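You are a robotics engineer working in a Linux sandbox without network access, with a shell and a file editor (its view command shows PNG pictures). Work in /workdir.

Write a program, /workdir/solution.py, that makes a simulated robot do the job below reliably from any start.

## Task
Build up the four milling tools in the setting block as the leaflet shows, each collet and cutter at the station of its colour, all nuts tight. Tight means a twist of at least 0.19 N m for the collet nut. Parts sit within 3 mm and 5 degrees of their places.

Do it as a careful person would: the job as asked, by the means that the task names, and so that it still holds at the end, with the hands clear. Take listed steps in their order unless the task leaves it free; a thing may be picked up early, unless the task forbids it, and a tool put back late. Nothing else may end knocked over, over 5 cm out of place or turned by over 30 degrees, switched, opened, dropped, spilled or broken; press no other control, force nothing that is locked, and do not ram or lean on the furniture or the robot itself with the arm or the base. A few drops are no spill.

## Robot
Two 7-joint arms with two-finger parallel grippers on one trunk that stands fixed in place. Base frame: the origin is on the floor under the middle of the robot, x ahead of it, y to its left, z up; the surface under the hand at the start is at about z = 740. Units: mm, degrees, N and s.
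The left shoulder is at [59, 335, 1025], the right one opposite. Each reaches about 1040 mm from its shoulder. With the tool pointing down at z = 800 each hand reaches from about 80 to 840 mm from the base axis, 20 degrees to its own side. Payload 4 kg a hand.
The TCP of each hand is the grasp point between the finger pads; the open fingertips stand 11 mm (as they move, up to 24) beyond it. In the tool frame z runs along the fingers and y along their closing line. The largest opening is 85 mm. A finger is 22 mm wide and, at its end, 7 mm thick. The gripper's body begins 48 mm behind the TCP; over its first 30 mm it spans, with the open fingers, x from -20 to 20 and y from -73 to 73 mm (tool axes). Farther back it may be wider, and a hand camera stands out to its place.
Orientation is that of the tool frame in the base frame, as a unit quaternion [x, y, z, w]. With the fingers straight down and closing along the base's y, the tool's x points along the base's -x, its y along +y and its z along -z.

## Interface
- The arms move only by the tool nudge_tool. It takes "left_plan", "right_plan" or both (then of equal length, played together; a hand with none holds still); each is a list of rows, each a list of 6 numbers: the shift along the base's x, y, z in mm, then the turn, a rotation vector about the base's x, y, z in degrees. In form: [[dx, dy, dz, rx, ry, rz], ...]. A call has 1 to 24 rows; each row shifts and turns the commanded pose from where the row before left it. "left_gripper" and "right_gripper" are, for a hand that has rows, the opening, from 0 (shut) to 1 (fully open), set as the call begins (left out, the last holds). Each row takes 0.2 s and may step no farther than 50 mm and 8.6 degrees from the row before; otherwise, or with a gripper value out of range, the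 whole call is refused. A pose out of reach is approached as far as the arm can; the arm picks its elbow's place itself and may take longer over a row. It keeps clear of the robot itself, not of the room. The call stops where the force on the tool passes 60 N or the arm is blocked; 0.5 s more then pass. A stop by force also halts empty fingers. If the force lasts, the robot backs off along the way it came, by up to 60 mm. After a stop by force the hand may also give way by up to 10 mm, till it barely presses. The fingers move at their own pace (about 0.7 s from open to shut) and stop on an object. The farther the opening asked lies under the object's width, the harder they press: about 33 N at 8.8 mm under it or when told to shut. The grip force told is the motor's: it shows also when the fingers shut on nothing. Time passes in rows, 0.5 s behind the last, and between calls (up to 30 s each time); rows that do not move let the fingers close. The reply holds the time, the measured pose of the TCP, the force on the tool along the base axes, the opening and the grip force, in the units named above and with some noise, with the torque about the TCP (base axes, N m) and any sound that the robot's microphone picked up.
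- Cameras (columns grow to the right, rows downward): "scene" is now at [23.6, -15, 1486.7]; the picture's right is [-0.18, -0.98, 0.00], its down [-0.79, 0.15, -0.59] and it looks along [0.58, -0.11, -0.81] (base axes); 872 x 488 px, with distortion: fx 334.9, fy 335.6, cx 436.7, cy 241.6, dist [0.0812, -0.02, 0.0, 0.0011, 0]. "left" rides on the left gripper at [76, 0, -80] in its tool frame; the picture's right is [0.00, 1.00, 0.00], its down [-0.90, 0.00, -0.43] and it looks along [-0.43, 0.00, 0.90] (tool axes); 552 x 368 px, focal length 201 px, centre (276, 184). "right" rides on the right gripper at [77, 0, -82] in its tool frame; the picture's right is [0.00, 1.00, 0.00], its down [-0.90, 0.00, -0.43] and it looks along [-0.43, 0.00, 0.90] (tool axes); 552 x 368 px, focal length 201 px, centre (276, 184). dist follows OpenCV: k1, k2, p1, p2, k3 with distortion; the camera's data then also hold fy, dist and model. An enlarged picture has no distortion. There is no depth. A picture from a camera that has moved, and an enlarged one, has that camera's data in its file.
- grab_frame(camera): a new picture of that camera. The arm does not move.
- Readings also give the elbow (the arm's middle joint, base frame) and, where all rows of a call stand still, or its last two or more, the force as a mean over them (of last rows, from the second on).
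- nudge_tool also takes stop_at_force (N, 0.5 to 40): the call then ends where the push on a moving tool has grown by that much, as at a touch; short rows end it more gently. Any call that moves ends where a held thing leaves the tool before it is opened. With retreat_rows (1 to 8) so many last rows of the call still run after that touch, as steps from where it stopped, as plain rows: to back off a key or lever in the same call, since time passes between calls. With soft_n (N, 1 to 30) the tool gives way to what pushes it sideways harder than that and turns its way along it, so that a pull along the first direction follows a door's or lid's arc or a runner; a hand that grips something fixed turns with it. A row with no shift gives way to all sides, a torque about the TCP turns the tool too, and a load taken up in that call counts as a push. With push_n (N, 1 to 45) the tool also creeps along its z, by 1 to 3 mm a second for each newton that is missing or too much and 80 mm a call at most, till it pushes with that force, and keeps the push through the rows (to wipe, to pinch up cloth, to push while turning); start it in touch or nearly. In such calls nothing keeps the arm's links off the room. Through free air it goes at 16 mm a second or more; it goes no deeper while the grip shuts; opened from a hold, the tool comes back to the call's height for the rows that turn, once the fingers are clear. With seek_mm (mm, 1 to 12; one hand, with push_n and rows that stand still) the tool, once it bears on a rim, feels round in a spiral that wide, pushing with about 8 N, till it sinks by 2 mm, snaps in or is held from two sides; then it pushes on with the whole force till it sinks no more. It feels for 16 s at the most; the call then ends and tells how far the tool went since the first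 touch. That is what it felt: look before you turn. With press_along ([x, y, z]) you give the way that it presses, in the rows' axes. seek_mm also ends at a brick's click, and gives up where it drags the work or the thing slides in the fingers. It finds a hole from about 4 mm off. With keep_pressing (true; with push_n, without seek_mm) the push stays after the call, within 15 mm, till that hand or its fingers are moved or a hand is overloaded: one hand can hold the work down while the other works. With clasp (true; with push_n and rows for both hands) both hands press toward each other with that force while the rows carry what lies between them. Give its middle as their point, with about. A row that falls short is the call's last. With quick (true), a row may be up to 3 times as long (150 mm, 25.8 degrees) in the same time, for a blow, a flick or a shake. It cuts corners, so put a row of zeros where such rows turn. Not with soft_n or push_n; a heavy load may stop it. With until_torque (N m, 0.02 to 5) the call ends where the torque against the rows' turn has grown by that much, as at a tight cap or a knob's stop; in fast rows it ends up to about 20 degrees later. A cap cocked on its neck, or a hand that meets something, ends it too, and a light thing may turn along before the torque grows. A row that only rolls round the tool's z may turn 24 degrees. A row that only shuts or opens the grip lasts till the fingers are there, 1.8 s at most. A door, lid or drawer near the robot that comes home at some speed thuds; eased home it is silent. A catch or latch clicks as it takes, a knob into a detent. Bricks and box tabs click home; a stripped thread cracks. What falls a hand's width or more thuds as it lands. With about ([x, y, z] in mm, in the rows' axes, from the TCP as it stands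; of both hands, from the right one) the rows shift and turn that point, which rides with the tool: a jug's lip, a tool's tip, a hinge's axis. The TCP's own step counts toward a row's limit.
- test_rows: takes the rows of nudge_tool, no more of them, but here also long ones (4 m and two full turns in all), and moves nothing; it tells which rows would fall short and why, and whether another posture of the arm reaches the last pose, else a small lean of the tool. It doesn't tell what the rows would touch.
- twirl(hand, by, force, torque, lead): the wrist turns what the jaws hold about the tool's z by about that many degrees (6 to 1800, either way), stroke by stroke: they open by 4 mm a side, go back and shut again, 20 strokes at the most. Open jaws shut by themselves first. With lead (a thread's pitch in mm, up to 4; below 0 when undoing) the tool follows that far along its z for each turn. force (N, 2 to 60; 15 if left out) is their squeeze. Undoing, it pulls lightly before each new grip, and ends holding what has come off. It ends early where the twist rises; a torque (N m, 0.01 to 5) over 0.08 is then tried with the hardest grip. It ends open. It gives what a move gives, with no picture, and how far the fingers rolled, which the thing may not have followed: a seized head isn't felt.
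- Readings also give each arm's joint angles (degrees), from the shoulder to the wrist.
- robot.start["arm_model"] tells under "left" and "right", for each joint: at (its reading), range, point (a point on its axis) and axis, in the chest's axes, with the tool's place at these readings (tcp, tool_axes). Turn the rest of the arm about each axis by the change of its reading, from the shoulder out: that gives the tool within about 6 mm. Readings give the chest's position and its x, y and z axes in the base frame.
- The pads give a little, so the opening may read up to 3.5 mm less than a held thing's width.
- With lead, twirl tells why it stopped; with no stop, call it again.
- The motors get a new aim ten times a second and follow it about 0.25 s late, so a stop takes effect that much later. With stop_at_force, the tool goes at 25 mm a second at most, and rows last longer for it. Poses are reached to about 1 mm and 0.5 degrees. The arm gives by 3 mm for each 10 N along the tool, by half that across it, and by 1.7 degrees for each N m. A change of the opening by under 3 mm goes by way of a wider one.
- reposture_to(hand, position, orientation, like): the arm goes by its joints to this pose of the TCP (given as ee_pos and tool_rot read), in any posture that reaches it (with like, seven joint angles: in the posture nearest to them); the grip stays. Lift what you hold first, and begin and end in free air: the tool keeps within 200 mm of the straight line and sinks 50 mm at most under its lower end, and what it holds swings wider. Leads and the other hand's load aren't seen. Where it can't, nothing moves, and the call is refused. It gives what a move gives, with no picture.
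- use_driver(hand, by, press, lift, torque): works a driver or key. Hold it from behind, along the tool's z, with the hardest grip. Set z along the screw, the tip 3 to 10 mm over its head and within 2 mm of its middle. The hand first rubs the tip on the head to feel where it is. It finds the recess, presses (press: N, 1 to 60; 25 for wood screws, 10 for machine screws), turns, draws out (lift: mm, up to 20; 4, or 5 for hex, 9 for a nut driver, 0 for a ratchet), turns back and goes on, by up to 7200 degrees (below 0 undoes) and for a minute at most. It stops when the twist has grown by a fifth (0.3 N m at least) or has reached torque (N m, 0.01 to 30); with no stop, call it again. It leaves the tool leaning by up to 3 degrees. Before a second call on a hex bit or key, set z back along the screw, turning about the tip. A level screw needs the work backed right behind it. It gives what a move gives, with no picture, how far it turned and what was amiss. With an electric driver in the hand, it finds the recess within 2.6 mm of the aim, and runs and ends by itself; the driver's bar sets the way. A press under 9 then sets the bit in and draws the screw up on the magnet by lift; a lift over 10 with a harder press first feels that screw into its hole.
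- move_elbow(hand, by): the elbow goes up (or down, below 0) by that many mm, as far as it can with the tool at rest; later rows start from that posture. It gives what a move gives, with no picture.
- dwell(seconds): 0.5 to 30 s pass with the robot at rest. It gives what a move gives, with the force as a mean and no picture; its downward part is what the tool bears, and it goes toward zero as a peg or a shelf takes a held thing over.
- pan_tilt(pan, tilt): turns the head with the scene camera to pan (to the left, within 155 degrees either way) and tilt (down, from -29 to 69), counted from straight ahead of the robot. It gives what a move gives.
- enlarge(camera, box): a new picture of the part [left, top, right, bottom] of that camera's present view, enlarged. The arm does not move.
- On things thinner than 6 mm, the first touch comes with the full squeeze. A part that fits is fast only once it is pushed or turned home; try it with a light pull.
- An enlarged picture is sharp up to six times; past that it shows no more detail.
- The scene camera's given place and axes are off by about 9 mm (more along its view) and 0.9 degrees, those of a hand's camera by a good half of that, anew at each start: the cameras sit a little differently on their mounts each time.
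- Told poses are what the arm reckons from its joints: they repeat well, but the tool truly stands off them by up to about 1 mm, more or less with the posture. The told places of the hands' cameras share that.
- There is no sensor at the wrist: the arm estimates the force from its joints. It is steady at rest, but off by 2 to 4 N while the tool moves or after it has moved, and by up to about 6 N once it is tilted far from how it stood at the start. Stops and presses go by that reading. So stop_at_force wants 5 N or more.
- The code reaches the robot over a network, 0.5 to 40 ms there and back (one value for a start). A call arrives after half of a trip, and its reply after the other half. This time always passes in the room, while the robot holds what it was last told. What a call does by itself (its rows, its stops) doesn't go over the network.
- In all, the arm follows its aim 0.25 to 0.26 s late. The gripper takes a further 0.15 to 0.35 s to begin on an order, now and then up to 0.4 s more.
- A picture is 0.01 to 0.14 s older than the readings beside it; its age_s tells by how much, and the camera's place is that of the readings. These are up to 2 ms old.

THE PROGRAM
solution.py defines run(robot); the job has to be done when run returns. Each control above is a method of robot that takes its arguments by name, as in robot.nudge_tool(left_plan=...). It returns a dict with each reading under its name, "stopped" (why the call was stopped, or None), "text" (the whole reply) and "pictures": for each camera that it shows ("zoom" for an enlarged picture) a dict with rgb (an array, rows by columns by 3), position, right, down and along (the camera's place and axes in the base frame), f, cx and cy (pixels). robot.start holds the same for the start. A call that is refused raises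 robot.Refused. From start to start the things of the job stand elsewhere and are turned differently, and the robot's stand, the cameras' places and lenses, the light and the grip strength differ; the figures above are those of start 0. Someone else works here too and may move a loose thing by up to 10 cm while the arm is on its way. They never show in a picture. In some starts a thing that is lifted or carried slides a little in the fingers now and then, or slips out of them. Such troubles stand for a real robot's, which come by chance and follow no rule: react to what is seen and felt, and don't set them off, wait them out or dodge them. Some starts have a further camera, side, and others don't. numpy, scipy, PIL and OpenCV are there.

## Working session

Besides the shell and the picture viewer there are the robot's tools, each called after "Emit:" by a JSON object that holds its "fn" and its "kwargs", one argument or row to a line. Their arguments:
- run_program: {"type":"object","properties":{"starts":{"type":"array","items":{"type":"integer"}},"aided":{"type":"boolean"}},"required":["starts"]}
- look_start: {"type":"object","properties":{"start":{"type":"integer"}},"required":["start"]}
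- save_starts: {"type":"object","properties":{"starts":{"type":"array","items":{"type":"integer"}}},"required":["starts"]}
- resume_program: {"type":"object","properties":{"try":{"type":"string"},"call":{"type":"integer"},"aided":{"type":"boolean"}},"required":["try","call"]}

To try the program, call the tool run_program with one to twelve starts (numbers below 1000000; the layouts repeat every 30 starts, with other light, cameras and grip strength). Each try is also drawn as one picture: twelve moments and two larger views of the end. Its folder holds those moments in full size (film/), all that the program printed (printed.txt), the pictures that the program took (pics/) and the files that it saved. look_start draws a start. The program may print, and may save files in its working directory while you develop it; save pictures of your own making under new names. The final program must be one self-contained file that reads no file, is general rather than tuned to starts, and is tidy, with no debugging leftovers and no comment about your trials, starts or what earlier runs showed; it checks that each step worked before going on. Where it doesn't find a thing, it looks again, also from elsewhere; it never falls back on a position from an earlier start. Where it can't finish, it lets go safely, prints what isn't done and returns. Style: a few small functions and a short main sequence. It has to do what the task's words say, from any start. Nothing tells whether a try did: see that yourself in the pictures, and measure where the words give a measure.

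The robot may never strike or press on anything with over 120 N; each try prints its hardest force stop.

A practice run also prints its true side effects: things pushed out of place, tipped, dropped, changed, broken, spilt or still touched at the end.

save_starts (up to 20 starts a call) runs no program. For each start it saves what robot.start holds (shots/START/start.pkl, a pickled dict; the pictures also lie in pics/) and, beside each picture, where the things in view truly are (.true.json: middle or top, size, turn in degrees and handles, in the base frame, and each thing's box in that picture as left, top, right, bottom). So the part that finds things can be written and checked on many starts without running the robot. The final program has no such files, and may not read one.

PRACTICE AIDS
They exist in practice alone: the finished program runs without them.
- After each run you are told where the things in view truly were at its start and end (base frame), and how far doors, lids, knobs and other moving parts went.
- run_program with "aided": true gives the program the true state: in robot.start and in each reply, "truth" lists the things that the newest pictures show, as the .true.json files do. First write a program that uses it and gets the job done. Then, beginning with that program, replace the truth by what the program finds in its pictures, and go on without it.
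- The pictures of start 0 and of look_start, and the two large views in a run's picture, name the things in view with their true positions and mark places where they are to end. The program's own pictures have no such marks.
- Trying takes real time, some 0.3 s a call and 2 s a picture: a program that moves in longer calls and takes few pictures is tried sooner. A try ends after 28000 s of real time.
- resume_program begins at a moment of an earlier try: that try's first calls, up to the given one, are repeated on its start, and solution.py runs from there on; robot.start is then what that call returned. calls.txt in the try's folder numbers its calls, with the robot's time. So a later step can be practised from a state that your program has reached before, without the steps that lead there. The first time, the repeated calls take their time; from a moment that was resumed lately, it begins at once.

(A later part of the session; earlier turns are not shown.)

Emit:
{"fn": "run_program", "kwargs": {
  "starts": [1,2,3,5,6,8,9,10,13,17],
  "aided": true
}}

```text
start 1: the program ran to its end; ended at 50 s after 76 calls; force stops 0; side effects: none; picture: runs/011_start1/film.png
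truly, at the start (base frame, mm): tool holder middle [832.0, 151.0, 780.0], turned -15.0 degrees; red collet middle [627.0, -604.0, 758.0], turned 107.0 degrees; twist drill middle [681.0, -411.0, 786.0], turned -95.0 degrees; tool holder middle [708.0, -234.0, 780.0], turned -44.0 degrees; blue collet middle [598.0, -493.0, 758.0], turned 150.0 degrees; end mill middle [673.0, -511.0, 786.0], turned -95.0 degrees; tool holder middle [477.0, -99.0, 780.0], turned -11.0 degrees; green collet middle [591.0, -551.0, 758.0], turned 23.0 degrees; ball mill middle [685.0, -361.0, 786.0], turned -95.0 degrees; tool holder middle [636.0, 247.0, 780.0], turned 95.0 degrees; yellow collet middle [376.0, -482.0, 758.0], turned 51.0 degrees; reamer middle [677.0, -461.0, 786.0], turned -95.0 degrees; collet nut middle [429.0, 270.0, 753.0], turned 82.0 degrees; collet nut middle [367.0, 89.0, 753.0], turned -27.0 degrees; collet nut middle [465.0, 89.0, 753.0], turned -94.0 degrees; collet nut middle [390.0, -5.0, 753.0], turned 23.0 degrees
truly, at the end (base frame, mm): tool holder middle [832.0, 151.0, 780.0], turned -15.0 degrees; red collet middle [627.0, -604.0, 758.0], turned 107.0 degrees; twist drill middle [681.0, -411.0, 786.0], turned -95.0 degrees; tool holder middle [708.0, -234.0, 780.0], turned -44.0 degrees; blue collet middle [598.0, -493.0, 758.0], turned 150.0 degrees; end mill middle [673.0, -511.0, 786.0], turned -95.0 degrees; tool holder middle [477.0, -99.0, 780.0], turned -11.0 degrees; green collet middle [591.0, -551.0, 758.0], turned 23.0 degrees; ball mill middle [685.0, -361.0, 786.0], turned -95.0 degrees; tool holder middle [636.0, 247.0, 780.0], turned 95.0 degrees; yellow collet middle [376.0, -482.0, 758.0], turned 51.0 degrees; reamer middle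 [677.0, -461.0, 786.0], turned -95.0 degrees; collet nut middle [429.0, 270.0, 753.0], turned 82.0 degrees; collet nut middle [367.0, 89.0, 753.0], turned -27.0 degrees; collet nut middle [465.0, 89.0, 753.0], turned -94.0 degrees; collet nut middle [390.0, -5.0, 753.0], turned 23.0 degrees

start 2: the program ran to its end; ended at 48 s after 76 calls; force stops 0; side effects: none; picture: runs/011_start2/film.png
truly, at the start (base frame, mm): tool holder middle [772.0, -285.0, 780.0], turned -146.0 degrees; red collet middle [418.0, -543.0, 758.0], turned 21.0 degrees; twist drill middle [727.0, -509.0, 786.0], turned -126.0 degrees; tool holder middle [904.0, 145.0, 780.0], turned 129.0 degrees; blue collet middle [422.0, -383.0, 758.0], turned -109.0 degrees; end mill middle [668.0, -590.0, 786.0], turned -126.0 degrees; tool holder middle [864.0, 53.0, 780.0], turned 112.0 degrees; green collet middle [575.0, -701.0, 751.0], turned 17.0 degrees; ball mill middle [756.0, -468.0, 786.0], turned -126.0 degrees; tool holder middle [752.0, -120.0, 780.0], turned -167.0 degrees; yellow collet middle [512.0, -508.0, 758.0], turned 140.0 degrees; reamer middle [698.0, -549.0, 786.0], turned -126.0 degrees; collet nut middle [597.0, 229.0, 753.0], turned -34.0 degrees; collet nut middle [384.0, -20.0, 753.0], turned 23.0 degrees; collet nut middle [440.0, -120.0, 753.0], turned 177.0 degrees; collet nut middle [521.0, -194.0, 753.0], turned -144.0 degrees
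truly, at the end (base frame, mm): tool holder middle [772.0, -285.0, 780.0], turned -146.0 degrees; red collet middle [418.0, -543.0, 758.0], turned 21.0 degrees; twist drill middle [727.0, -509.0, 786.0], turned -126.0 degrees; tool holder middle [904.0, 145.0, 780.0], turned 129.0 degrees; blue collet middle [422.0, -383.0, 758.0], turned -109.0 degrees; end mill middle [668.0, -590.0, 786.0], turned -126.0 degrees; tool holder middle [864.0, 53.0, 780.0], turned 112.0 degrees; green collet middle [575.0, -701.0, 751.0], turned 17.0 degrees; ball mill middle [756.0, -468.0, 786.0], turned -126.0 degrees; tool holder middle [752.0, -120.0, 780.0], turned -167.0 degrees; yellow collet middle [512.0, -508.0, 758.0], turned 140.0 degrees; reamer middle [698.0, -549.0, 786.0], turned -126.0 degrees; collet nut middle [597.0, 229.0, 753.0], turned -34.0 degrees; collet nut middle [384.0, -20.0, 753.0], turned 23.0 degrees; collet nut middle [440.0, -120.0, 753.0], turned 177.0 degrees; collet nut middle [521.0, -194.0, 753.0], turned -144.0 degrees

start 3: the program ran to its end; ended at 51 s after 76 calls; force stops 0; side effects: none; picture: runs/011_start3/film.png
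truly, at the start (base frame, mm): tool holder middle [654.0, -57.0, 780.0], turned 6.0 degrees; red collet middle [509.0, -579.0, 758.0], turned -157.0 degrees; twist drill middle [794.0, -563.0, 786.0], turned -58.0 degrees; tool holder middle [558.0, -299.0, 780.0], turned 114.0 degrees; blue collet middle [549.0, -457.0, 758.0], turned -132.0 degrees; end mill middle [847.0, -647.0, 786.0], turned -58.0 degrees; tool holder middle [761.0, -326.0, 780.0], turned -152.0 degrees; green collet middle [558.0, -620.0, 758.0], turned -10.0 degrees; ball mill middle [767.0, -520.0, 786.0], turned -58.0 degrees; tool holder middle [638.0, 217.0, 780.0], turned 170.0 degrees; yellow collet middle [444.0, -405.0, 758.0], turned -83.0 degrees; reamer middle [820.0, -605.0, 786.0], turned -58.0 degrees; collet nut middle [456.0, 161.0, 753.0], turned 113.0 degrees; collet nut middle [543.0, -9.0, 753.0], turned -103.0 degrees; collet nut middle [570.0, 115.0, 753.0], turned -146.0 degrees; collet nut middle [557.0, -221.0, 753.0], turned 39.0 degrees
truly, at the end (base frame, mm): tool holder middle [654.0, -57.0, 780.0], turned 6.0 degrees; red collet middle [509.0, -579.0, 758.0], turned -157.0 degrees; twist drill middle [794.0, -563.0, 786.0], turned -58.0 degrees; tool holder middle [558.0, -299.0, 780.0], turned 114.0 degrees; blue collet middle [549.0, -457.0, 758.0], turned -132.0 degrees; end mill middle [847.0, -647.0, 786.0], turned -58.0 degrees; tool holder middle [761.0, -326.0, 780.0], turned -152.0 degrees; green collet middle [558.0, -620.0, 758.0], turned -10.0 degrees; ball mill middle [767.0, -520.0, 786.0], turned -58.0 degrees; tool holder middle [638.0, 217.0, 780.0], turned 170.0 degrees; yellow collet middle [444.0, -405.0, 758.0], turned -83.0 degrees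; reamer middle [820.0, -605.0, 786.0], turned -58.0 degrees; collet nut middle [456.0, 161.0, 753.0], turned 113.0 degrees; collet nut middle [543.0, -9.0, 753.0], turned -103.0 degrees; collet nut middle [570.0, 115.0, 753.0], turned -146.0 degrees; collet nut middle [557.0, -221.0, 753.0], turned 39.0 degrees

start 5: the program ran to its end; ended at 47 s after 76 calls; force stops 0; side effects: none; picture: runs/011_start5/film.png
truly, at the start (base frame, mm): tool holder middle [828.0, 111.0, 780.0], turned -20.0 degrees; red collet middle [417.0, -526.0, 758.0], turned 127.0 degrees; tool holder middle [392.0, -24.0, 780.0], turned 117.0 degrees; blue collet middle [526.0, -290.0, 758.0], turned 166.0 degrees; end mill middle [757.0, -523.0, 786.0], turned -65.0 degrees; tool holder middle [739.0, -231.0, 780.0], turned 37.0 degrees; green collet middle [659.0, -595.0, 758.0], turned -47.0 degrees; ball mill middle [695.0, -386.0, 786.0], turned -65.0 degrees; tool holder middle [737.0, -98.0, 780.0], turned -155.0 degrees; yellow collet middle [442.0, -397.0, 758.0], turned -54.0 degrees; collet nut middle [541.0, 140.0, 753.0], turned -92.0 degrees; collet nut middle [395.0, 87.0, 753.0], turned -97.0 degrees; collet nut middle [499.0, 14.0, 753.0], turned 81.0 degrees; collet nut middle [571.0, -6.0, 753.0], turned -84.0 degrees; holder rack middle [700.0, 100.0, 751.0], turned -90.0 degrees; collet rack middle [580.0, -510.0, 748.0], turned -90.0 degrees
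truly, at the end (base frame, mm): tool holder middle [828.0, 111.0, 780.0], turned -20.0 degrees; red collet middle [417.0, -526.0, 758.0], turned 127.0 degrees; twist drill middle [715.0, -432.0, 786.0], turned -65.0 degrees; tool holder middle [392.0, -24.0, 780.0], turned 117.0 degrees; blue collet middle [526.0, -290.0, 758.0], turned 166.0 degrees; end mill middle [757.0, -523.0, 786.0], turned -65.0 degrees; tool holder middle [739.0, -231.0, 780.0], turned 37.0 degrees; green collet middle [659.0, -595.0, 758.0], turned -47.0 degrees; ball mill middle [695.0, -386.0, 786.0], turned -65.0 degrees; tool holder middle [737.0, -98.0, 780.0], turned -155.0 degrees; yellow collet middle [442.0, -397.0, 758.0], turned -54.0 degrees; reamer middle [736.0, -477.0, 786.0], turned -65.0 degrees; collet nut middle [541.0, 140.0, 753.0], turned -92.0 degrees; collet nut middle [395.0, 87.0, 753.0], turned -97.0 degrees; collet nut middle [499.0, 14.0, 753.0], turned 81.0 degrees; collet nut middle [571.0, -6.0, 753.0], turned -84.0 degrees

start 6: the program ran to its end; ended at 46 s after 76 calls; force stops 0; side effects: none; picture: runs/011_start6/film.png
truly, at the start (base frame, mm): tool holder middle [623.0, 321.0, 780.0], turned -58.0 degrees; red collet middle [624.0, -479.0, 758.0], turned 74.0 degrees; twist drill middle [769.0, -464.0, 786.0], turned -115.0 degrees; tool holder middle [741.0, -43.0, 780.0], turned -81.0 degrees; blue collet middle [515.0, -288.0, 758.0], turned 54.0 degrees; end mill middle [726.0, -554.0, 786.0], turned -115.0 degrees; tool holder middle [523.0, -196.0, 780.0], turned -21.0 degrees; green collet middle [517.0, -647.0, 758.0], turned -62.0 degrees; ball mill middle [790.0, -419.0, 786.0], turned -115.0 degrees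; tool holder middle [401.0, 152.0, 780.0], turned 156.0 degrees; yellow collet middle [491.0, -414.0, 758.0], turned -98.0 degrees; reamer middle [747.0, -509.0, 786.0], turned -115.0 degrees; collet nut middle [490.0, 325.0, 753.0], turned 121.0 degrees; collet nut middle [494.0, 211.0, 753.0], turned -6.0 degrees; collet nut middle [565.0, 142.0, 753.0], turned -72.0 degrees; collet nut middle [341.0, -45.0, 753.0], turned 25.0 degrees
truly, at the end (base frame, mm): tool holder middle [623.0, 321.0, 780.0], turned -58.0 degrees; red collet middle [624.0, -479.0, 758.0], turned 74.0 degrees; twist drill middle [769.0, -464.0, 786.0], turned -115.0 degrees; tool holder middle [741.0, -43.0, 780.0], turned -81.0 degrees; blue collet middle [515.0, -288.0, 758.0], turned 54.0 degrees; end mill middle [726.0, -554.0, 786.0], turned -115.0 degrees; tool holder middle [523.0, -196.0, 780.0], turned -21.0 degrees; green collet middle [517.0, -647.0, 758.0], turned -62.0 degrees; ball mill middle [790.0, -419.0, 786.0], turned -115.0 degrees; tool holder middle [401.0, 152.0, 780.0], turned 156.0 degrees; yellow collet middle [491.0, -414.0, 758.0], turned -98.0 degrees; reamer middle [747.0, -509.0, 786.0], turned -115.0 degrees; collet nut middle [490.0, 325.0, 753.0], turned 121.0 degrees; collet nut middle [494.0, 211.0, 753.0], turned -6.0 degrees; collet nut middle [565.0, 142.0, 753.0], turned -72.0 degrees; collet nut middle [341.0, -45.0, 753.0], turned 25.0 degrees

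start 8: the program ran to its end; ended at 49 s after 76 calls; force stops 0; side effects: none; picture: runs/011_start8/film.png
truly, at the start (base frame, mm): tool holder middle [845.0, 115.0, 780.0], turned -104.0 degrees; red collet middle [396.0, -554.0, 758.0], turned -125.0 degrees; twist drill middle [685.0, -458.0, 786.0], turned -112.0 degrees; tool holder middle [702.0, 2.0, 780.0], turned -8.0 degrees; blue collet middle [579.0, -389.0, 758.0], turned -133.0 degrees; end mill middle [648.0, -551.0, 786.0], turned -112.0 degrees; tool holder middle [720.0, 280.0, 780.0], turned 156.0 degrees; green collet middle [515.0, -626.0, 758.0], turned -84.0 degrees; ball mill middle [703.0, -411.0, 786.0], turned -112.0 degrees; tool holder middle [688.0, -84.0, 780.0], turned 94.0 degrees; yellow collet middle [400.0, -356.0, 762.0], turned -101.0 degrees; reamer middle [666.0, -504.0, 786.0], turned -112.0 degrees; collet nut middle [328.0, 134.0, 753.0], turned -28.0 degrees; collet nut middle [408.0, -9.0, 753.0], turned 130.0 degrees; collet nut middle [357.0, 69.0, 753.0], turned -97.0 degrees; collet nut middle [495.0, -182.0, 753.0], turned 41.0 degrees
truly, at the end (base frame, mm): tool holder middle [845.0, 115.0, 780.0], turned -104.0 degrees; red collet middle [396.0, -554.0, 758.0], turned -125.0 degrees; twist drill middle [685.0, -458.0, 786.0], turned -112.0 degrees; tool holder middle [702.0, 2.0, 780.0], turned -8.0 degrees; blue collet middle [579.0, -389.0, 758.0], turned -133.0 degrees; end mill middle [648.0, -551.0, 786.0], turned -112.0 degrees; tool holder middle [720.0, 280.0, 780.0], turned 156.0 degrees; green collet middle [515.0, -626.0, 758.0], turned -84.0 degrees; ball mill middle [703.0, -411.0, 786.0], turned -112.0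 degrees; tool holder middle [688.0, -84.0, 780.0], turned 94.0 degrees; yellow collet middle [400.0, -356.0, 762.0], turned -101.0 degrees; reamer middle [666.0, -504.0, 786.0], turned -112.0 degrees; collet nut middle [328.0, 134.0, 753.0], turned -28.0 degrees; collet nut middle [408.0, -9.0, 753.0], turned 130.0 degrees; collet nut middle [357.0, 69.0, 753.0], turned -97.0 degrees; collet nut middle [495.0, -182.0, 753.0], turned 41.0 degrees

start 9: the program ran to its end; ended at 47 s after 76 calls; force stops 0; side effects: none; picture: runs/011_start9/film.png
truly, at the start (base frame, mm): tool holder middle [533.0, -136.0, 780.0], turned -64.0 degrees; red collet middle [629.0, -516.0, 762.0], turned -90.0 degrees; twist drill middle [737.0, -476.0, 786.0], turned -65.0 degrees; tool holder middle [527.0, 295.0, 780.0], turned 12.0 degrees; blue collet middle [420.0, -372.0, 758.0], turned -170.0 degrees; end mill middle [779.0, -567.0, 786.0], turned -65.0 degrees; tool holder middle [680.0, 287.0, 780.0], turned 39.0 degrees; green collet middle [656.0, -641.0, 758.0], turned -72.0 degrees; ball mill middle [717.0, -430.0, 786.0], turned -65.0 degrees; tool holder middle [815.0, -160.0, 780.0], turned 158.0 degrees; yellow collet middle [494.0, -523.0, 758.0], turned 86.0 degrees; reamer middle [758.0, -521.0, 786.0], turned -65.0 degrees; collet nut middle [475.0, 176.0, 753.0], turned 109.0 degrees; collet nut middle [588.0, 174.0, 753.0], turned -90.0 degrees; collet nut middle [448.0, 46.0, 753.0], turned -138.0 degrees; collet nut middle [602.0, -2.0, 753.0], turned -6.0 degrees
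truly, at the end (base frame, mm): tool holder middle [533.0, -136.0, 780.0], turned -64.0 degrees; red collet middle [629.0, -516.0, 762.0], turned -90.0 degrees; twist drill middle [737.0, -476.0, 786.0], turned -65.0 degrees; tool holder middle [527.0, 295.0, 780.0], turned 12.0 degrees; blue collet middle [420.0, -372.0, 758.0], turned -170.0 degrees; end mill middle [779.0, -567.0, 786.0], turned -65.0 degrees; tool holder middle [680.0, 287.0, 780.0], turned 39.0 degrees; green collet middle [656.0, -641.0, 758.0], turned -72.0 degrees; ball mill middle [717.0, -430.0, 786.0], turned -65.0 degrees; tool holder middle [815.0, -160.0, 780.0], turned 158.0 degrees; yellow collet middle [494.0, -523.0, 758.0], turned 86.0 degrees; reamer middle [758.0, -521.0, 786.0], turned -65.0 degrees; collet nut middle [475.0, 176.0, 753.0], turned 109.0 degrees; collet nut middle [588.0, 174.0, 753.0], turned -90.0 degrees; collet nut middle [448.0, 46.0, 753.0], turned -138.0 degrees; collet nut middle [602.0, -2.0, 753.0], turned -6.0 degrees

start 10: the program ran to its end; ended at 48 s after 76 calls; force stops 0; side effects: none; picture: runs/011_start10/film.png
truly, at the start (base frame, mm): tool holder middle [440.0, -153.0, 780.0], turned -176.0 degrees; red collet middle [401.0, -423.0, 758.0], turned -133.0 degrees; twist drill middle [739.0, -503.0, 786.0], turned -83.0 degrees; tool holder middle [664.0, 255.0, 780.0], turned 133.0 degrees; blue collet middle [496.0, -395.0, 758.0], turned 95.0 degrees; end mill middle [752.0, -602.0, 786.0], turned -83.0 degrees; tool holder middle [855.0, 78.0, 780.0], turned 120.0 degrees; green collet middle [488.0, -597.0, 758.0], turned -2.0 degrees; ball mill middle [733.0, -453.0, 786.0], turned -83.0 degrees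; tool holder middle [765.0, -299.0, 780.0], turned -146.0 degrees; yellow collet middle [419.0, -363.0, 758.0], turned -13.0 degrees; reamer middle [745.0, -552.0, 786.0], turned -83.0 degrees; collet nut middle [415.0, 169.0, 753.0], turned 123.0 degrees; collet nut middle [502.0, 92.0, 753.0], turned 162.0 degrees; collet nut middle [450.0, 20.0, 753.0], turned -96.0 degrees; collet nut middle [523.0, -59.0, 753.0], turned -153.0 degrees
truly, at the end (base frame, mm): tool holder middle [440.0, -153.0, 780.0], turned -176.0 degrees; red collet middle [401.0, -423.0, 758.0], turned -133.0 degrees; twist drill middle [739.0, -503.0, 786.0], turned -83.0 degrees; tool holder middle [664.0, 255.0, 780.0], turned 133.0 degrees; blue collet middle [496.0, -395.0, 758.0], turned 95.0 degrees; end mill middle [752.0, -602.0, 786.0], turned -83.0 degrees; tool holder middle [855.0, 78.0, 780.0], turned 120.0 degrees; green collet middle [488.0, -597.0, 758.0], turned -2.0 degrees; ball mill middle [733.0, -453.0, 786.0], turned -83.0 degrees; tool holder middle [765.0, -299.0, 780.0], turned -146.0 degrees; yellow collet middle [419.0, -363.0, 758.0], turned -13.0 degrees; reamer middle [745.0, -552.0, 786.0], turned -83.0 degrees; collet nut middle [415.0, 169.0, 753.0], turned 123.0 degrees; collet nut middle [502.0, 92.0, 753.0], turned 162.0 degrees; collet nut middle [450.0, 20.0, 753.0], turned -96.0 degrees; collet nut middle [523.0, -59.0, 753.0], turned -153.0 degrees

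start 13: the program ran to its end; ended at 49 s after 76 calls; force stops 0; side effects: none; picture: runs/011_start13/film.png
truly, at the start (base frame, mm): tool holder middle [316.0, 162.0, 780.0], turned -94.0 degrees; red collet middle [396.0, -337.0, 758.0], turned -98.0 degrees; twist drill middle [634.0, -415.0, 786.0], turned -84.0 degrees; tool holder middle [842.0, 211.0, 780.0], turned -120.0 degrees; blue collet middle [541.0, -295.0, 758.0], turned 53.0 degrees; end mill middle [646.0, -514.0, 786.0], turned -84.0 degrees; tool holder middle [713.0, -50.0, 780.0], turned -55.0 degrees; green collet middle [383.0, -430.0, 758.0], turned 162.0 degrees; ball mill middle [629.0, -365.0, 786.0], turned -84.0 degrees; tool holder middle [722.0, -243.0, 780.0], turned -4.0 degrees; yellow collet middle [332.0, -319.0, 758.0], turned -154.0 degrees; reamer middle [640.0, -464.0, 786.0], turned -84.0 degrees; collet nut middle [402.0, 281.0, 753.0], turned 13.0 degrees; collet nut middle [520.0, 252.0, 753.0], turned -168.0 degrees; collet nut middle [477.0, -10.0, 753.0], turned 139.0 degrees; collet nut middle [520.0, 134.0, 753.0], turned -102.0 degrees
truly, at the end (base frame, mm): tool holder middle [316.0, 162.0, 780.0], turned -94.0 degrees; red collet middle [396.0, -337.0, 758.0], turned -98.0 degrees; twist drill middle [634.0, -415.0, 786.0], turned -84.0 degrees; tool holder middle [842.0, 211.0, 780.0], turned -120.0 degrees; blue collet middle [541.0, -295.0, 758.0], turned 53.0 degrees; end mill middle [646.0, -514.0, 786.0], turned -84.0 degrees; tool holder middle [713.0, -50.0, 780.0], turned -55.0 degrees; green collet middle [383.0, -430.0, 758.0], turned 162.0 degrees; ball mill middle [629.0, -365.0, 786.0], turned -84.0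 degrees; tool holder middle [722.0, -243.0, 780.0], turned -4.0 degrees; yellow collet middle [332.0, -319.0, 758.0], turned -154.0 degrees; reamer middle [640.0, -464.0, 786.0], turned -84.0 degrees; collet nut middle [402.0, 281.0, 753.0], turned 13.0 degrees; collet nut middle [520.0, 252.0, 753.0], turned -168.0 degrees; collet nut middle [477.0, -10.0, 753.0], turned 139.0 degrees; collet nut middle [520.0, 134.0, 753.0], turned -102.0 degrees

start 17: the program ran to its end; ended at 49 s after 76 calls; force stops 0; side effects: none; picture: runs/011_start17/film.png
truly, at the start (base frame, mm): tool holder middle [708.0, 249.0, 780.0], turned -16.0 degrees; red collet middle [430.0, -479.0, 758.0], turned 111.0 degrees; twist drill middle [696.0, -545.0, 786.0], turned -101.0 degrees; tool holder middle [850.0, 148.0, 780.0], turned 80.0 degrees; blue collet middle [495.0, -440.0, 758.0], turned -175.0 degrees; end mill middle [676.0, -644.0, 786.0], turned -101.0 degrees; tool holder middle [448.0, -220.0, 780.0], turned -124.0 degrees; green collet middle [390.0, -580.0, 758.0], turned -146.0 degrees; ball mill middle [705.0, -496.0, 786.0], turned -101.0 degrees; tool holder middle [753.0, -95.0, 780.0], turned -5.0 degrees; yellow collet middle [575.0, -554.0, 762.0], turned -91.0 degrees; reamer middle [686.0, -594.0, 786.0], turned -101.0 degrees; collet nut middle [628.0, 188.0, 753.0], turned -164.0 degrees; collet nut middle [563.0, 92.0, 753.0], turned 4.0 degrees; collet nut middle [423.0, -51.0, 753.0], turned -163.0 degrees; collet nut middle [502.0, 21.0, 753.0], turned 172.0 degrees
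truly, at the end (base frame, mm): tool holder middle [708.0, 249.0, 780.0], turned -16.0 degrees; red collet middle [430.0, -479.0, 758.0], turned 111.0 degrees; twist drill middle [696.0, -545.0, 786.0], turned -101.0 degrees; tool holder middle [850.0, 148.0, 780.0], turned 80.0 degrees; blue collet middle [495.0, -440.0, 758.0], turned -175.0 degrees; end mill middle [676.0, -644.0, 786.0], turned -101.0 degrees; tool holder middle [448.0, -220.0, 780.0], turned -124.0 degrees; green collet middle [390.0, -580.0, 758.0], turned -146.0 degrees; ball mill middle [705.0, -496.0, 786.0], turned -101.0 degrees; tool holder middle [753.0, -95.0, 780.0], turned -5.0 degrees; yellow collet middle [575.0, -554.0, 762.0], turned -91.0 degrees; reamer middle [686.0, -594.0, 786.0], turned -101.0 degrees; collet nut middle [628.0, 188.0, 753.0], turned -164.0 degrees; collet nut middle [563.0, 92.0, 753.0], turned 4.0 degrees; collet nut middle [423.0, -51.0, 753.0], turned -163.0 degrees; collet nut middle [502.0, 21.0, 753.0], turned 172.0 degrees
```

```bash
cd /workdir && ls && cat p1_vision.py
```

```text
base.py
build.sh
cal003.npy
dbg.py
dev.py
e1.py
ed.py
exp.py
fingcal.npy
last.sh
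lg.sh
mock.py
mont.py
mounts.pkl
notight.py
p1_vision.py
p2_find.py
p3_arm.py
p4_job.py
pics
runs
rv.py
s003.pkl
s004.pkl
shapefit.py
shots
solution.py
start0
surveyonly.py
sv.py
t.py
t1.py
t2.py
t3.py
t4.py
t5.py
t6.py
t7.py
v
vt.py
"""Builds up four milling tools in the setting block: holders, collets, cutters, then nuts.

Each hand camera is calibrated on its own finger pads. Parts are found, and measured on the bench,
in the fingers and in the block, by fitting their edges to the pictures. Units: mm, degrees, N.
"""
from dataclasses import dataclass, field, replace
from functools import lru_cache

import cv2
import numpy as np
from scipy import ndimage
from scipy.spatial.transform import Rotation

BENCH = 740.0
AREA, CELL = np.array([[180, 1060], [-920, 680]]), 4           # the part of the bench that is mapped, and its cells
SIZES = {"red": 8, "blue": 10, "green": 12, "yellow": 14}      # the stations, from left to right
HUES = {"red": 0, "yellow": 50, "green": 135, "blue": 222}
UP = np.array([0.0, 0.0, 1.0])


class Trouble(Exception):
    """A step did not work out."""


class Lost(Trouble):
    """A part is not where it was thought to be."""


# ---------------------------------------------------------------- geometry

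def turn(vector):
    return Rotation.from_rotvec(vector, degrees=True).as_matrix()


def turn_z(angle):
    return turn([0, 0, angle])


def rotvec(axes):
    return Rotation.from_matrix(axes).as_rotvec(degrees=True)


def wrap(angle, period=360):
    return (angle + period / 2) % period - period / 2


def upright(axes):
    return turn_z(heading(axes[:, 0]))


def heading(vector):
    return np.degrees(np.arctan2(vector[..., 1], vector[..., 0]))


def apart(a, b):
    return np.linalg.norm((a - b)[..., :2], axis=-1)


def span(half, step):
    return np.arange(-int(half / step), int(half / step) + 1) * step


def grid(*axes):
    return np.stack(np.meshgrid(*axes, indexing="ij"), -1).reshape(-1, len(axes)).astype(float)


def line(a, b, count):
    """Edge samples, one to a row: a point and the edge's direction there."""
    a, b = np.array(a, float), np.array(b, float)
    points = a + (np.arange(count)[:, None] + 0.5) / count * (b - a)
    return np.c_[points, np.tile((b - a) / np.linalg.norm(b - a), (count, 1))]


def ring(radius, z, flat=np.inf):
    a = np.linspace(0, 2 * np.pi, int(20 + 1.6 * radius), endpoint=False)
    x, y = radius * np.cos(a), radius * np.sin(a)
    edge = np.c_[x, np.clip(y, -flat, flat), z + 0 * a, -np.sin(a), np.cos(a), 0 * a]
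    edge[abs(y) > flat, 3:] = [1, 0, 0]
    return edge


def rectangle(x0, x1, half, z):
    corners = [x0, -half, z], [x1, -half, z], [x1, half, z], [x0, half, z]
    return np.vstack([line(corners[i - 1], corners[i], 7) for i in range(4)])


def moved(edge, place, axes=np.eye(3)):
    return np.c_[edge[:, :3] @ axes.T + place, edge[:, 3:] @ axes.T]


# ---------------------------------------------------------------- the things of the job

@dataclass
class Shape:
    """A turned part, with z running from its foot along its axis."""
    profile: list           # (radius, z) of the outside, from foot to top
    rings: list             # (radius, z) of the circular edges; then the distance of their flats, if they have any
    paint: list             # (radius, z) of circles that have the part's colour
    hold: float             # z at which the fingers take it
    floor: float            # lowest z that the fingertips may come to
    bore: float = 0.0
    flat: float = np.inf

    @property
    def height(self):
        return self.profile[-1][1]

    @property
    def width(self):
        return 2 * self.radius(self.hold)

    def radius(self, z):
        r, at = np.array(self.profile).T
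        return np.interp(z, at, r, left=-1, right=-1)

    def inside(self, q):
        rho = np.hypot(q[..., 0], q[..., 1])
        return (rho < self.radius(q[..., 2]) - 0.2) & (rho > self.bore + 0.2) & (abs(q[..., 1]) < self.flat - 0.2)

    def outline(self, eye):
        """The circles, and the flanks as seen from the eye."""
        edges = [ring(*circle) for circle in self.rings]
        for (r0, z0), (r1, z1) in zip(self.profile, self.profile[1:]):
            cosine = (r0 + (eye[2] - z0) * (r1 - r0) / (z1 - z0)) / np.hypot(*eye[:2])
            if z1 - z0 > 5 and abs(cosine) < 0.9 and r0 < self.flat:
                for a in np.arctan2(eye[1], eye[0]) + np.arccos(cosine) * np.array([-1, 1]):
                    c, s = np.cos(a), np.sin(a)
                    edges.append(line([r0 * c, r0 * s, z0], [r1 * c, r1 * s, z1], int((z1 - z0) / 2.5)))
        return np.vstack(edges)


class BlockShape:
    """The setting block, from the middle of its top; the labels lie toward -x."""
    stations = {colour: np.array([0, 114.0 - 76 * i, 0]) for i, colour in enumerate(SIZES)}
    label = np.array([-48.5, 0, -29.75])
    height, hold, paint = 39.0, 0.0, [(23, 0)]

    def inside(self, q):
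        return (abs(q[..., 0]) < 34) & (abs(q[..., 1]) < 150) & (q[..., 2] < -3)

    def outline(self, eye):
        station = np.vstack([ring(20.7, 0), ring(19.2, -1.8), rectangle(-59.15, -37.85, 30.15, self.label[2]),
                             line([-35.1, 15, 0], [-35.1, 61, 0], 8), line([35.1, 15, 0], [35.1, 61, 0], 8)])
        return np.vstack([moved(station, place) for place in self.stations.values()])


BLOCK = BlockShape()
HOLDER = Shape([(17.9, 0), (19.1, 25.4), (26, 25.5), (26, 43.2), (25.3, 44.1), (16, 44.2), (16, 80), (15.2, 81)],
               [(26, 25.5, 22), (26.1, 31.3, 22.1), (26, 37, 22), (25.3, 44.2, 21.3), (16, 44.4), (15.2, 80.8), (13.3, 80.8)],
               paint=[(14.3, 81), (20, 44.3)], hold=66, floor=47, bore=13.3, flat=22)
NUT = Shape([(19.9, 0), (19.9, 20), (16.1, 26)], [(19.9, 0), (16.1, 26), (9, 26)],
            paint=[(19.9, 14), (18.5, 22.3)], hold=14, floor=3, bore=9)


def collet(size):
    return Shape([(9.6, 0), (12.4, 24.3), (12.4, 33.3), (10.7, 37)],
                 [(9.6, 0), (12.4, 24.3), (12.4, 33.3), (10.7, 37), (size / 2 + 1.75, 37), (size / 2 + 0.2, 35.6)],
                 paint=[(12.4, 29), (9.8, 37)], hold=29, floor=21, bore=size / 2 + 1)


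def cutter(size):
    r = size / 2
    return Shape([(r, 0), (r, 79), (r - 2, 84)], [(r, 0), (r, 43.5), (r, 50.5)],
                 paint=[(r, 47), (r, 45), (r, 49)], hold=70, floor=50)


@dataclass(eq=False)
class Thing:
    kind: str
    colour: str
    shape: Shape
    place: np.ndarray = None
    axes: np.ndarray = field(default_factory=lambda: np.eye(3))
    sunk: float = -np.inf    # so much of its foot stands hidden in a rack
    keyed: bool = False     # as a goal: its turn about its axis matters

    @property
    def middle(self):
        return self.point(self.shape.height / 2)

    @property
    def held_spot(self):
        return self.point(self.shape.hold)

    @property
    def lies(self):
        return abs(self.axes[2, 2]) < 0.7

    def like(self, other):
        return (self.kind, self.colour) == (other.kind, other.colour)

    def point(self, z):
        return self.place + z * self.axes[:, 2]

    def local(self, points):
        return (points - self.place) @ self.axes

    def hides(self, points, eye):
        way = (eye - points) / np.linalg.norm(eye - points, axis=1, keepdims=True)
        path = self.local(points)[:, None] + np.r_[0.6:6:0.9, 7:130:3][:, None] * (way @ self.axes)[:, None]
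        return self.shape.inside(path).any(1)

    def in_sight(self, edge, view, others):
        edge = moved(edge[edge[:, 2] > self.sunk], self.place, self.axes)
        edge = edge[view.shows(edge[:, :3])]
        for thing in {self, *others}:
            edge = edge[~thing.hides(edge[:, :3], view.eye)]
        return edge

    def edges(self, view, others=()):
        return self.in_sight(self.shape.outline(self.local(view.eye)), view, others)

    def painted(self, view, others=(), shifts=np.zeros(3)):
        """The share of its coloured surface that has that colour in the view, were it shifted so."""
        spots = self.in_sight(np.vstack([ring(*circle) for circle in self.shape.paint]), view, others)
        return view.sample(view.masks()[self.colour], spots[:, :3] + shifts[..., None, :]).sum(-1) / max(len(spots), 1)


# ---------------------------------------------------------------- pictures

class View:
    """A picture with its camera's pose, corrected by the mount's error (shift and turn)."""

    def __init__(self, picture, mount, bench_colour, fingers=()):
        self.rgb, self.f = picture["rgb"], picture["f"]
        self.centre = np.array([picture["cx"], picture["cy"]]) - 0.5
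        axes = Rotation.from_matrix(np.array([picture[k] for k in ("right", "down", "along")]).T).as_matrix()
        self.eye = np.array(picture["position"]) + axes @ mount[:3]
        self.axes = axes @ turn(mount[3:])
        self.bench_colour = np.float32(bench_colour)
        self.clear = np.pad(np.ones(np.subtract(self.rgb.shape[:2], 6), np.uint8), 3)
        for corners in fingers:
            cv2.fillConvexPoly(self.clear, cv2.convexHull(np.int32(self.pixel(corners))), 0)

    def pixel(self, points):
        q = (points - self.eye) @ self.axes
        return self.centre + self.f * q[..., :2] / np.maximum(q[..., 2:], 1)

    def on_level(self, pixels, z):
        """Where these pixels lie at this height, if that is over the mapped part of the bench."""
        rays = np.c_[(pixels - self.centre) / self.f, np.ones(len(pixels))] @ self.axes.T
        points = self.eye + rays * (z - self.eye[2]) / np.minimum(rays[:, 2:], -0.01)
        return points[((points[:, :2] > AREA[:, 0]) & (points[:, :2] < AREA[:, 1])).all(1)]

    def scale(self, points):
        """Pixels per mm at the middle of these points."""
        return self.f / max((np.atleast_2d(points)[:, :3].mean(0) - self.eye) @ self.axes[:, 2], 30)

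    def shows(self, points):
        return self.sample(self.clear, points) > 0

    def sample(self, image, points):
        """The image's values at these points' pixels; zero outside the picture."""
        at = np.rint(self.pixel(points)).astype(int)
        inside = ((at >= 0) & (at < image.shape[1::-1])).all(-1)
        at[~inside] = 0
        values = image[at[..., 1], at[..., 0]]
        values[~inside] = 0
        return values

    @lru_cache(8)
    def masks(self):
        """The pixels of each colour, judged against the bench's."""
        balanced = cv2.GaussianBlur(np.float32(self.rgb), (0, 0), 0.7) / self.bench_colour
        hue, saturation, value = cv2.split(cv2.cvtColor(balanced, cv2.COLOR_RGB2HSV))
        bench = ndimage.binary_opening((saturation < 0.08) & (value > 0.55) & (value < 1.3), np.ones((4, 4)))
        masks = {"bench": bench, "steel": ~bench & (saturation < 0.35) & (value > 0.6), "black": value < 0.65}
        for name, middle in HUES.items():
            masks[name] = (abs(wrap(hue - middle)) < 25) & (saturation > 0.33) & (value > 0.3)
        return {name: mask & (self.clear > 0) for name, mask in masks.items()}

    @lru_cache(8)
    def smoothed(self, blur):
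        return cv2.GaussianBlur(16 * np.sqrt(np.float32(self.rgb)), (0, 0), blur)

    @lru_cache(12)
    def directions(self, blur):
        """Edge normals as complex numbers of twice their angle; near length 1 where the edge is clear."""
        x, y = (cv2.Sobel(self.smoothed(blur), -1, *order) * (blur / 8) for order in ((1, 0), (0, 1)))
        xx, yy, xy = (np.einsum("ijk,ijk->ij", a, b) for a, b in ((x, x), (y, y), (x, y)))
        return (xx - yy + 2j * xy) / (xx + yy + 12)

    def normals(self, edge):
        along = self.pixel(edge[:, :3] + 0.05 * edge[:, 3:]) - self.pixel(edge[:, :3])
        return along[:, ::-1] * [1, -1] / (np.linalg.norm(along, axis=1, keepdims=True) + 1e-9)

    def agreement(self, edge, shifts, blur):
        """For each shift and sample, how well one of the picture's edges runs along it: 1 at best."""
        if not len(edge):
            return np.zeros((len(shifts), 0))
        image = self.directions(round(max(1.0, blur * self.scale(edge)) * 2) / 2)
        normal = np.complex64(self.normals(edge) @ [1, -1j])
        return np.vstack([(self.sample(image, edge[:, :3] + some[:, None]) * normal ** 2).real
                          for some in np.array_split(shifts, len(shifts) // 1000 + 1)])

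    def nearest_edges(self, edge, reach):
        """Across each sample, the picture's edge within reach (mm): its pixel, normal and whether it is there."""
        reach = max(2, round(reach * self.scale(edge)))
        steps = span(reach + 1, 0.5)
        start, normal = self.pixel(edge[:, :3]), self.normals(edge)
        path = (start[:, None] + steps[:, None] * normal[:, None]).astype(np.float32)
        strip = cv2.remap(self.smoothed(0.9), path[..., 0], path[..., 1], cv2.INTER_CUBIC, borderMode=cv2.BORDER_REPLICATE)
        slope = np.linalg.norm(strip[:, 2:] - strip[:, :-2], axis=2)
        before, here, after = slope[:, :-2], slope[:, 1:-1], slope[:, 2:]
        peaks = np.sqrt(here) * (here >= before) * (here >= after) * np.exp(-(steps[2:-2] / reach) ** 2)
        best = np.arange(len(edge)), peaks.argmax(1)
        bend = np.minimum(before - 2 * here + after, -1e-6)[best]
        offset = steps[2:-2][best[1]] + np.clip((before - after)[best] / bend / 4, -0.5, 0.5)
        there = (peaks[best] > 0) & (here[best] > 3.5) & self.shows(edge[:, :3])
        return start + offset[:, None] * normal, normal, there


def best_shifts(sights, reach, step, frame, bonus=lambda shifts: 0):
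    """The shifts along the frame's axes at which the edges lie best, the best first. sights pairs views with edges."""
    spans = [span(half, step) for half in reach]
    shifts = grid(*spans) @ frame.T
    each = np.hstack([view.agreement(edge, shifts, step / 2) for view, edge in sights])
    scores = each.sum(1) / (each.shape[1] + 1) + bonus(shifts)
    peaks = scores == ndimage.maximum_filter(scores.reshape([len(steps) for steps in spans]), 3).ravel()
    return list(shifts[peaks][np.argsort(-scores[peaks])])


def match(sights, blur=0.3):
    """How well the pictures bear out these edges, the worst stretches counting most: 1 at best."""
    each = np.concatenate([view.agreement(edge, np.zeros((1, 3)), blur)[0] for view, edge in sights])
    pieces = np.sort([piece.sum() / (len(piece) + 1) for piece in np.array_split(each, 12)])
    return np.average(pieces, weights=np.linspace(1, 0.1, 12))


def fit(sights, centre, errors, reaches, frame=np.eye(3)):
    """The shift, and the turn about the centre, that lay the edges on their pictures.

    errors holds the likely size of the shift along the frame's x, y, z and of the turn about them.
    """
    sights = [(view, edge) for view, edge in sights if len(edge)]
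    x, unit = np.zeros(6), np.eye(6)

    def motion(x):
        return frame @ (x * errors)[:3], turn(frame @ (x * errors)[3:])

    def shifted(edge, x):
        shift, rotation = motion(x)
        return moved(moved(edge, -centre), centre + shift, rotation)

    def misses(x):
        return np.concatenate([((view.pixel(shifted(edge, x)[:, :3]) - at) * normal).sum(1)[there] / view.scale(edge)
                               for (view, edge), (at, normal, there) in zip(sights, found)])

    for reach in reaches if sights else ():
        found = [view.nearest_edges(shifted(edge, x), reach) for view, edge in sights]
        slopes = (np.array([misses(x + 0.01 * step) for step in unit]) - misses(x)).T / 0.01
        for _ in range(3):
            miss = misses(x)
            weight = 1 / (miss ** 2 + (reach / 3) ** 2) / 3
            x = x - np.linalg.solve(slopes.T * weight @ slopes + unit, slopes.T * weight @ miss + x)
    return motion(x)


def fingertip(width):
    """How far the fingertips stand beyond the TCP at this opening."""
    return np.interp(width, [30, 45, 60, 72, 85], [23.4, 22.1, 19.2, 15.7, 10.57])


def finger_boxes(width):
    """The corners of boxes round each finger's pad, back and links, in the tool frame."""
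    tip, y = fingertip(width), width / 2
    boxes = [(11, y, y + 7, tip - 38, tip), (9, y + 5, y + 14, tip - 45, tip - 11), (15, y + 6, min(73, y + 48), -60, tip - 42)]
    return [grid((-x, x), (side * y0, side * y1), (z0, z1)) for x, y0, y1, z0, z1 in boxes for side in (1, -1)]


def pad_edges():
    """Edges of the two pads of the wide open fingers, in the tool frame."""
    tip, edges = fingertip(85), []
    for side in (1, -1):
        face, inner, outer = side * 42.8, side * 44.37, side * 49.43
        edges += [line([11, y, tip - 4], [11, y, tip - 36], 14) for y in (inner, outer)]
        edges += [line([-11, face, tip - 5], [-11, face, tip - 25], 10),
                  line([11, inner, tip - 37.6], [11, outer, tip - 37.6], 6),
                  line([8.65, inner, tip], [8.65, outer - side, tip], 6),
                  line([7, face, tip], [-7, face, tip], 8)]
    return np.vstack(edges)


def mount_error(views, place, axes):
    """The camera's error on its mount, from an uncorrected view of each wide open finger; and the fit's quality."""
    pads = moved(pad_edges(), place, axes)
    eye, camera, shift = views[0].eye, views[0].axes, np.zeros(3)

    def sights(edge):
        return list(zip(views, np.split(edge, 2)))

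    for reach, step in (((16, 16, 28), 1.2), ((1.6, 1.6, 2.8), 0.35)):
        shift = shift + best_shifts(sights(moved(pads, shift)), reach, step, camera)[0]
    pads = moved(pads, shift)
    more, rotation = fit(sights(pads), eye, [3, 3, 3, 0.4, 0.4, 0.4], (0.6, 0.4, 0.3, 0.2, 0.2))
    quality = match(sights(moved(moved(pads, -eye), eye + more, rotation)), 0.1)
    return np.r_[-(shift + rotation.T @ more) @ camera, rotvec(rotation.T) @ camera], quality


def measure(things, views, reach, errors, others=(), twist=0, frame=np.eye(3)):
    """The things as fitted to the views, moved as one, and the fit's quality.

    They are sought within reach along the frame's axes, and turned by up to twist about the first one's axis.
    Where the views leave it open, they stay near where they were thought to be.
    """
    def sights(group):
        return [(view, np.vstack([thing.edges(view, [*others, *group]) for thing in group])) for view in views]

    def carried(group, shift, rotation=np.eye(3)):
        centre = group[0].held_spot
        return [replace(thing, place=centre + shift + rotation @ (thing.place - centre), axes=rotation @ thing.axes)
                for thing in group]

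    def paint(group, shifts=np.zeros(3)):
        return group[0].painted(views[0], [*others, *group], shifts) / 4

    def likely(group, reach, step):
        return best_shifts(sights(group), reach, step, frame, lambda shifts: paint(group, shifts))

    def fitted(group):
        group = carried(group, likely(group, np.minimum(reach, 1), 0.5)[0])
        if twist:
            turns = {angle: carried(group, 0, turn(angle * group[0].axes[:, 2])) for angle in span(twist, max(twist / 12, 2))}
            group = turns[max(turns, key=lambda angle: match(sights(turns[angle]), 0.6) - abs(angle) / twist / 30)]
        for reaches in ((1.2, 0.8), (0.6, 0.5, 0.4)):
            group = carried(group, *fit(sights(group), group[0].held_spot, errors, reaches, frame))
        return group, match(sights(group), 0.5)

    def merit(result):
        group, quality = result
        away = np.linalg.norm(group[0].held_spot - things[0].held_spot)
        return quality + paint(group) - min(away, 4) / 60

    shifts = likely(things, reach, 1.5)[:4]
    return max((fitted(carried(things, shift)) for shift in ([0] + shifts if max(reach) > 3 else shifts[:1])), key=merit)
```

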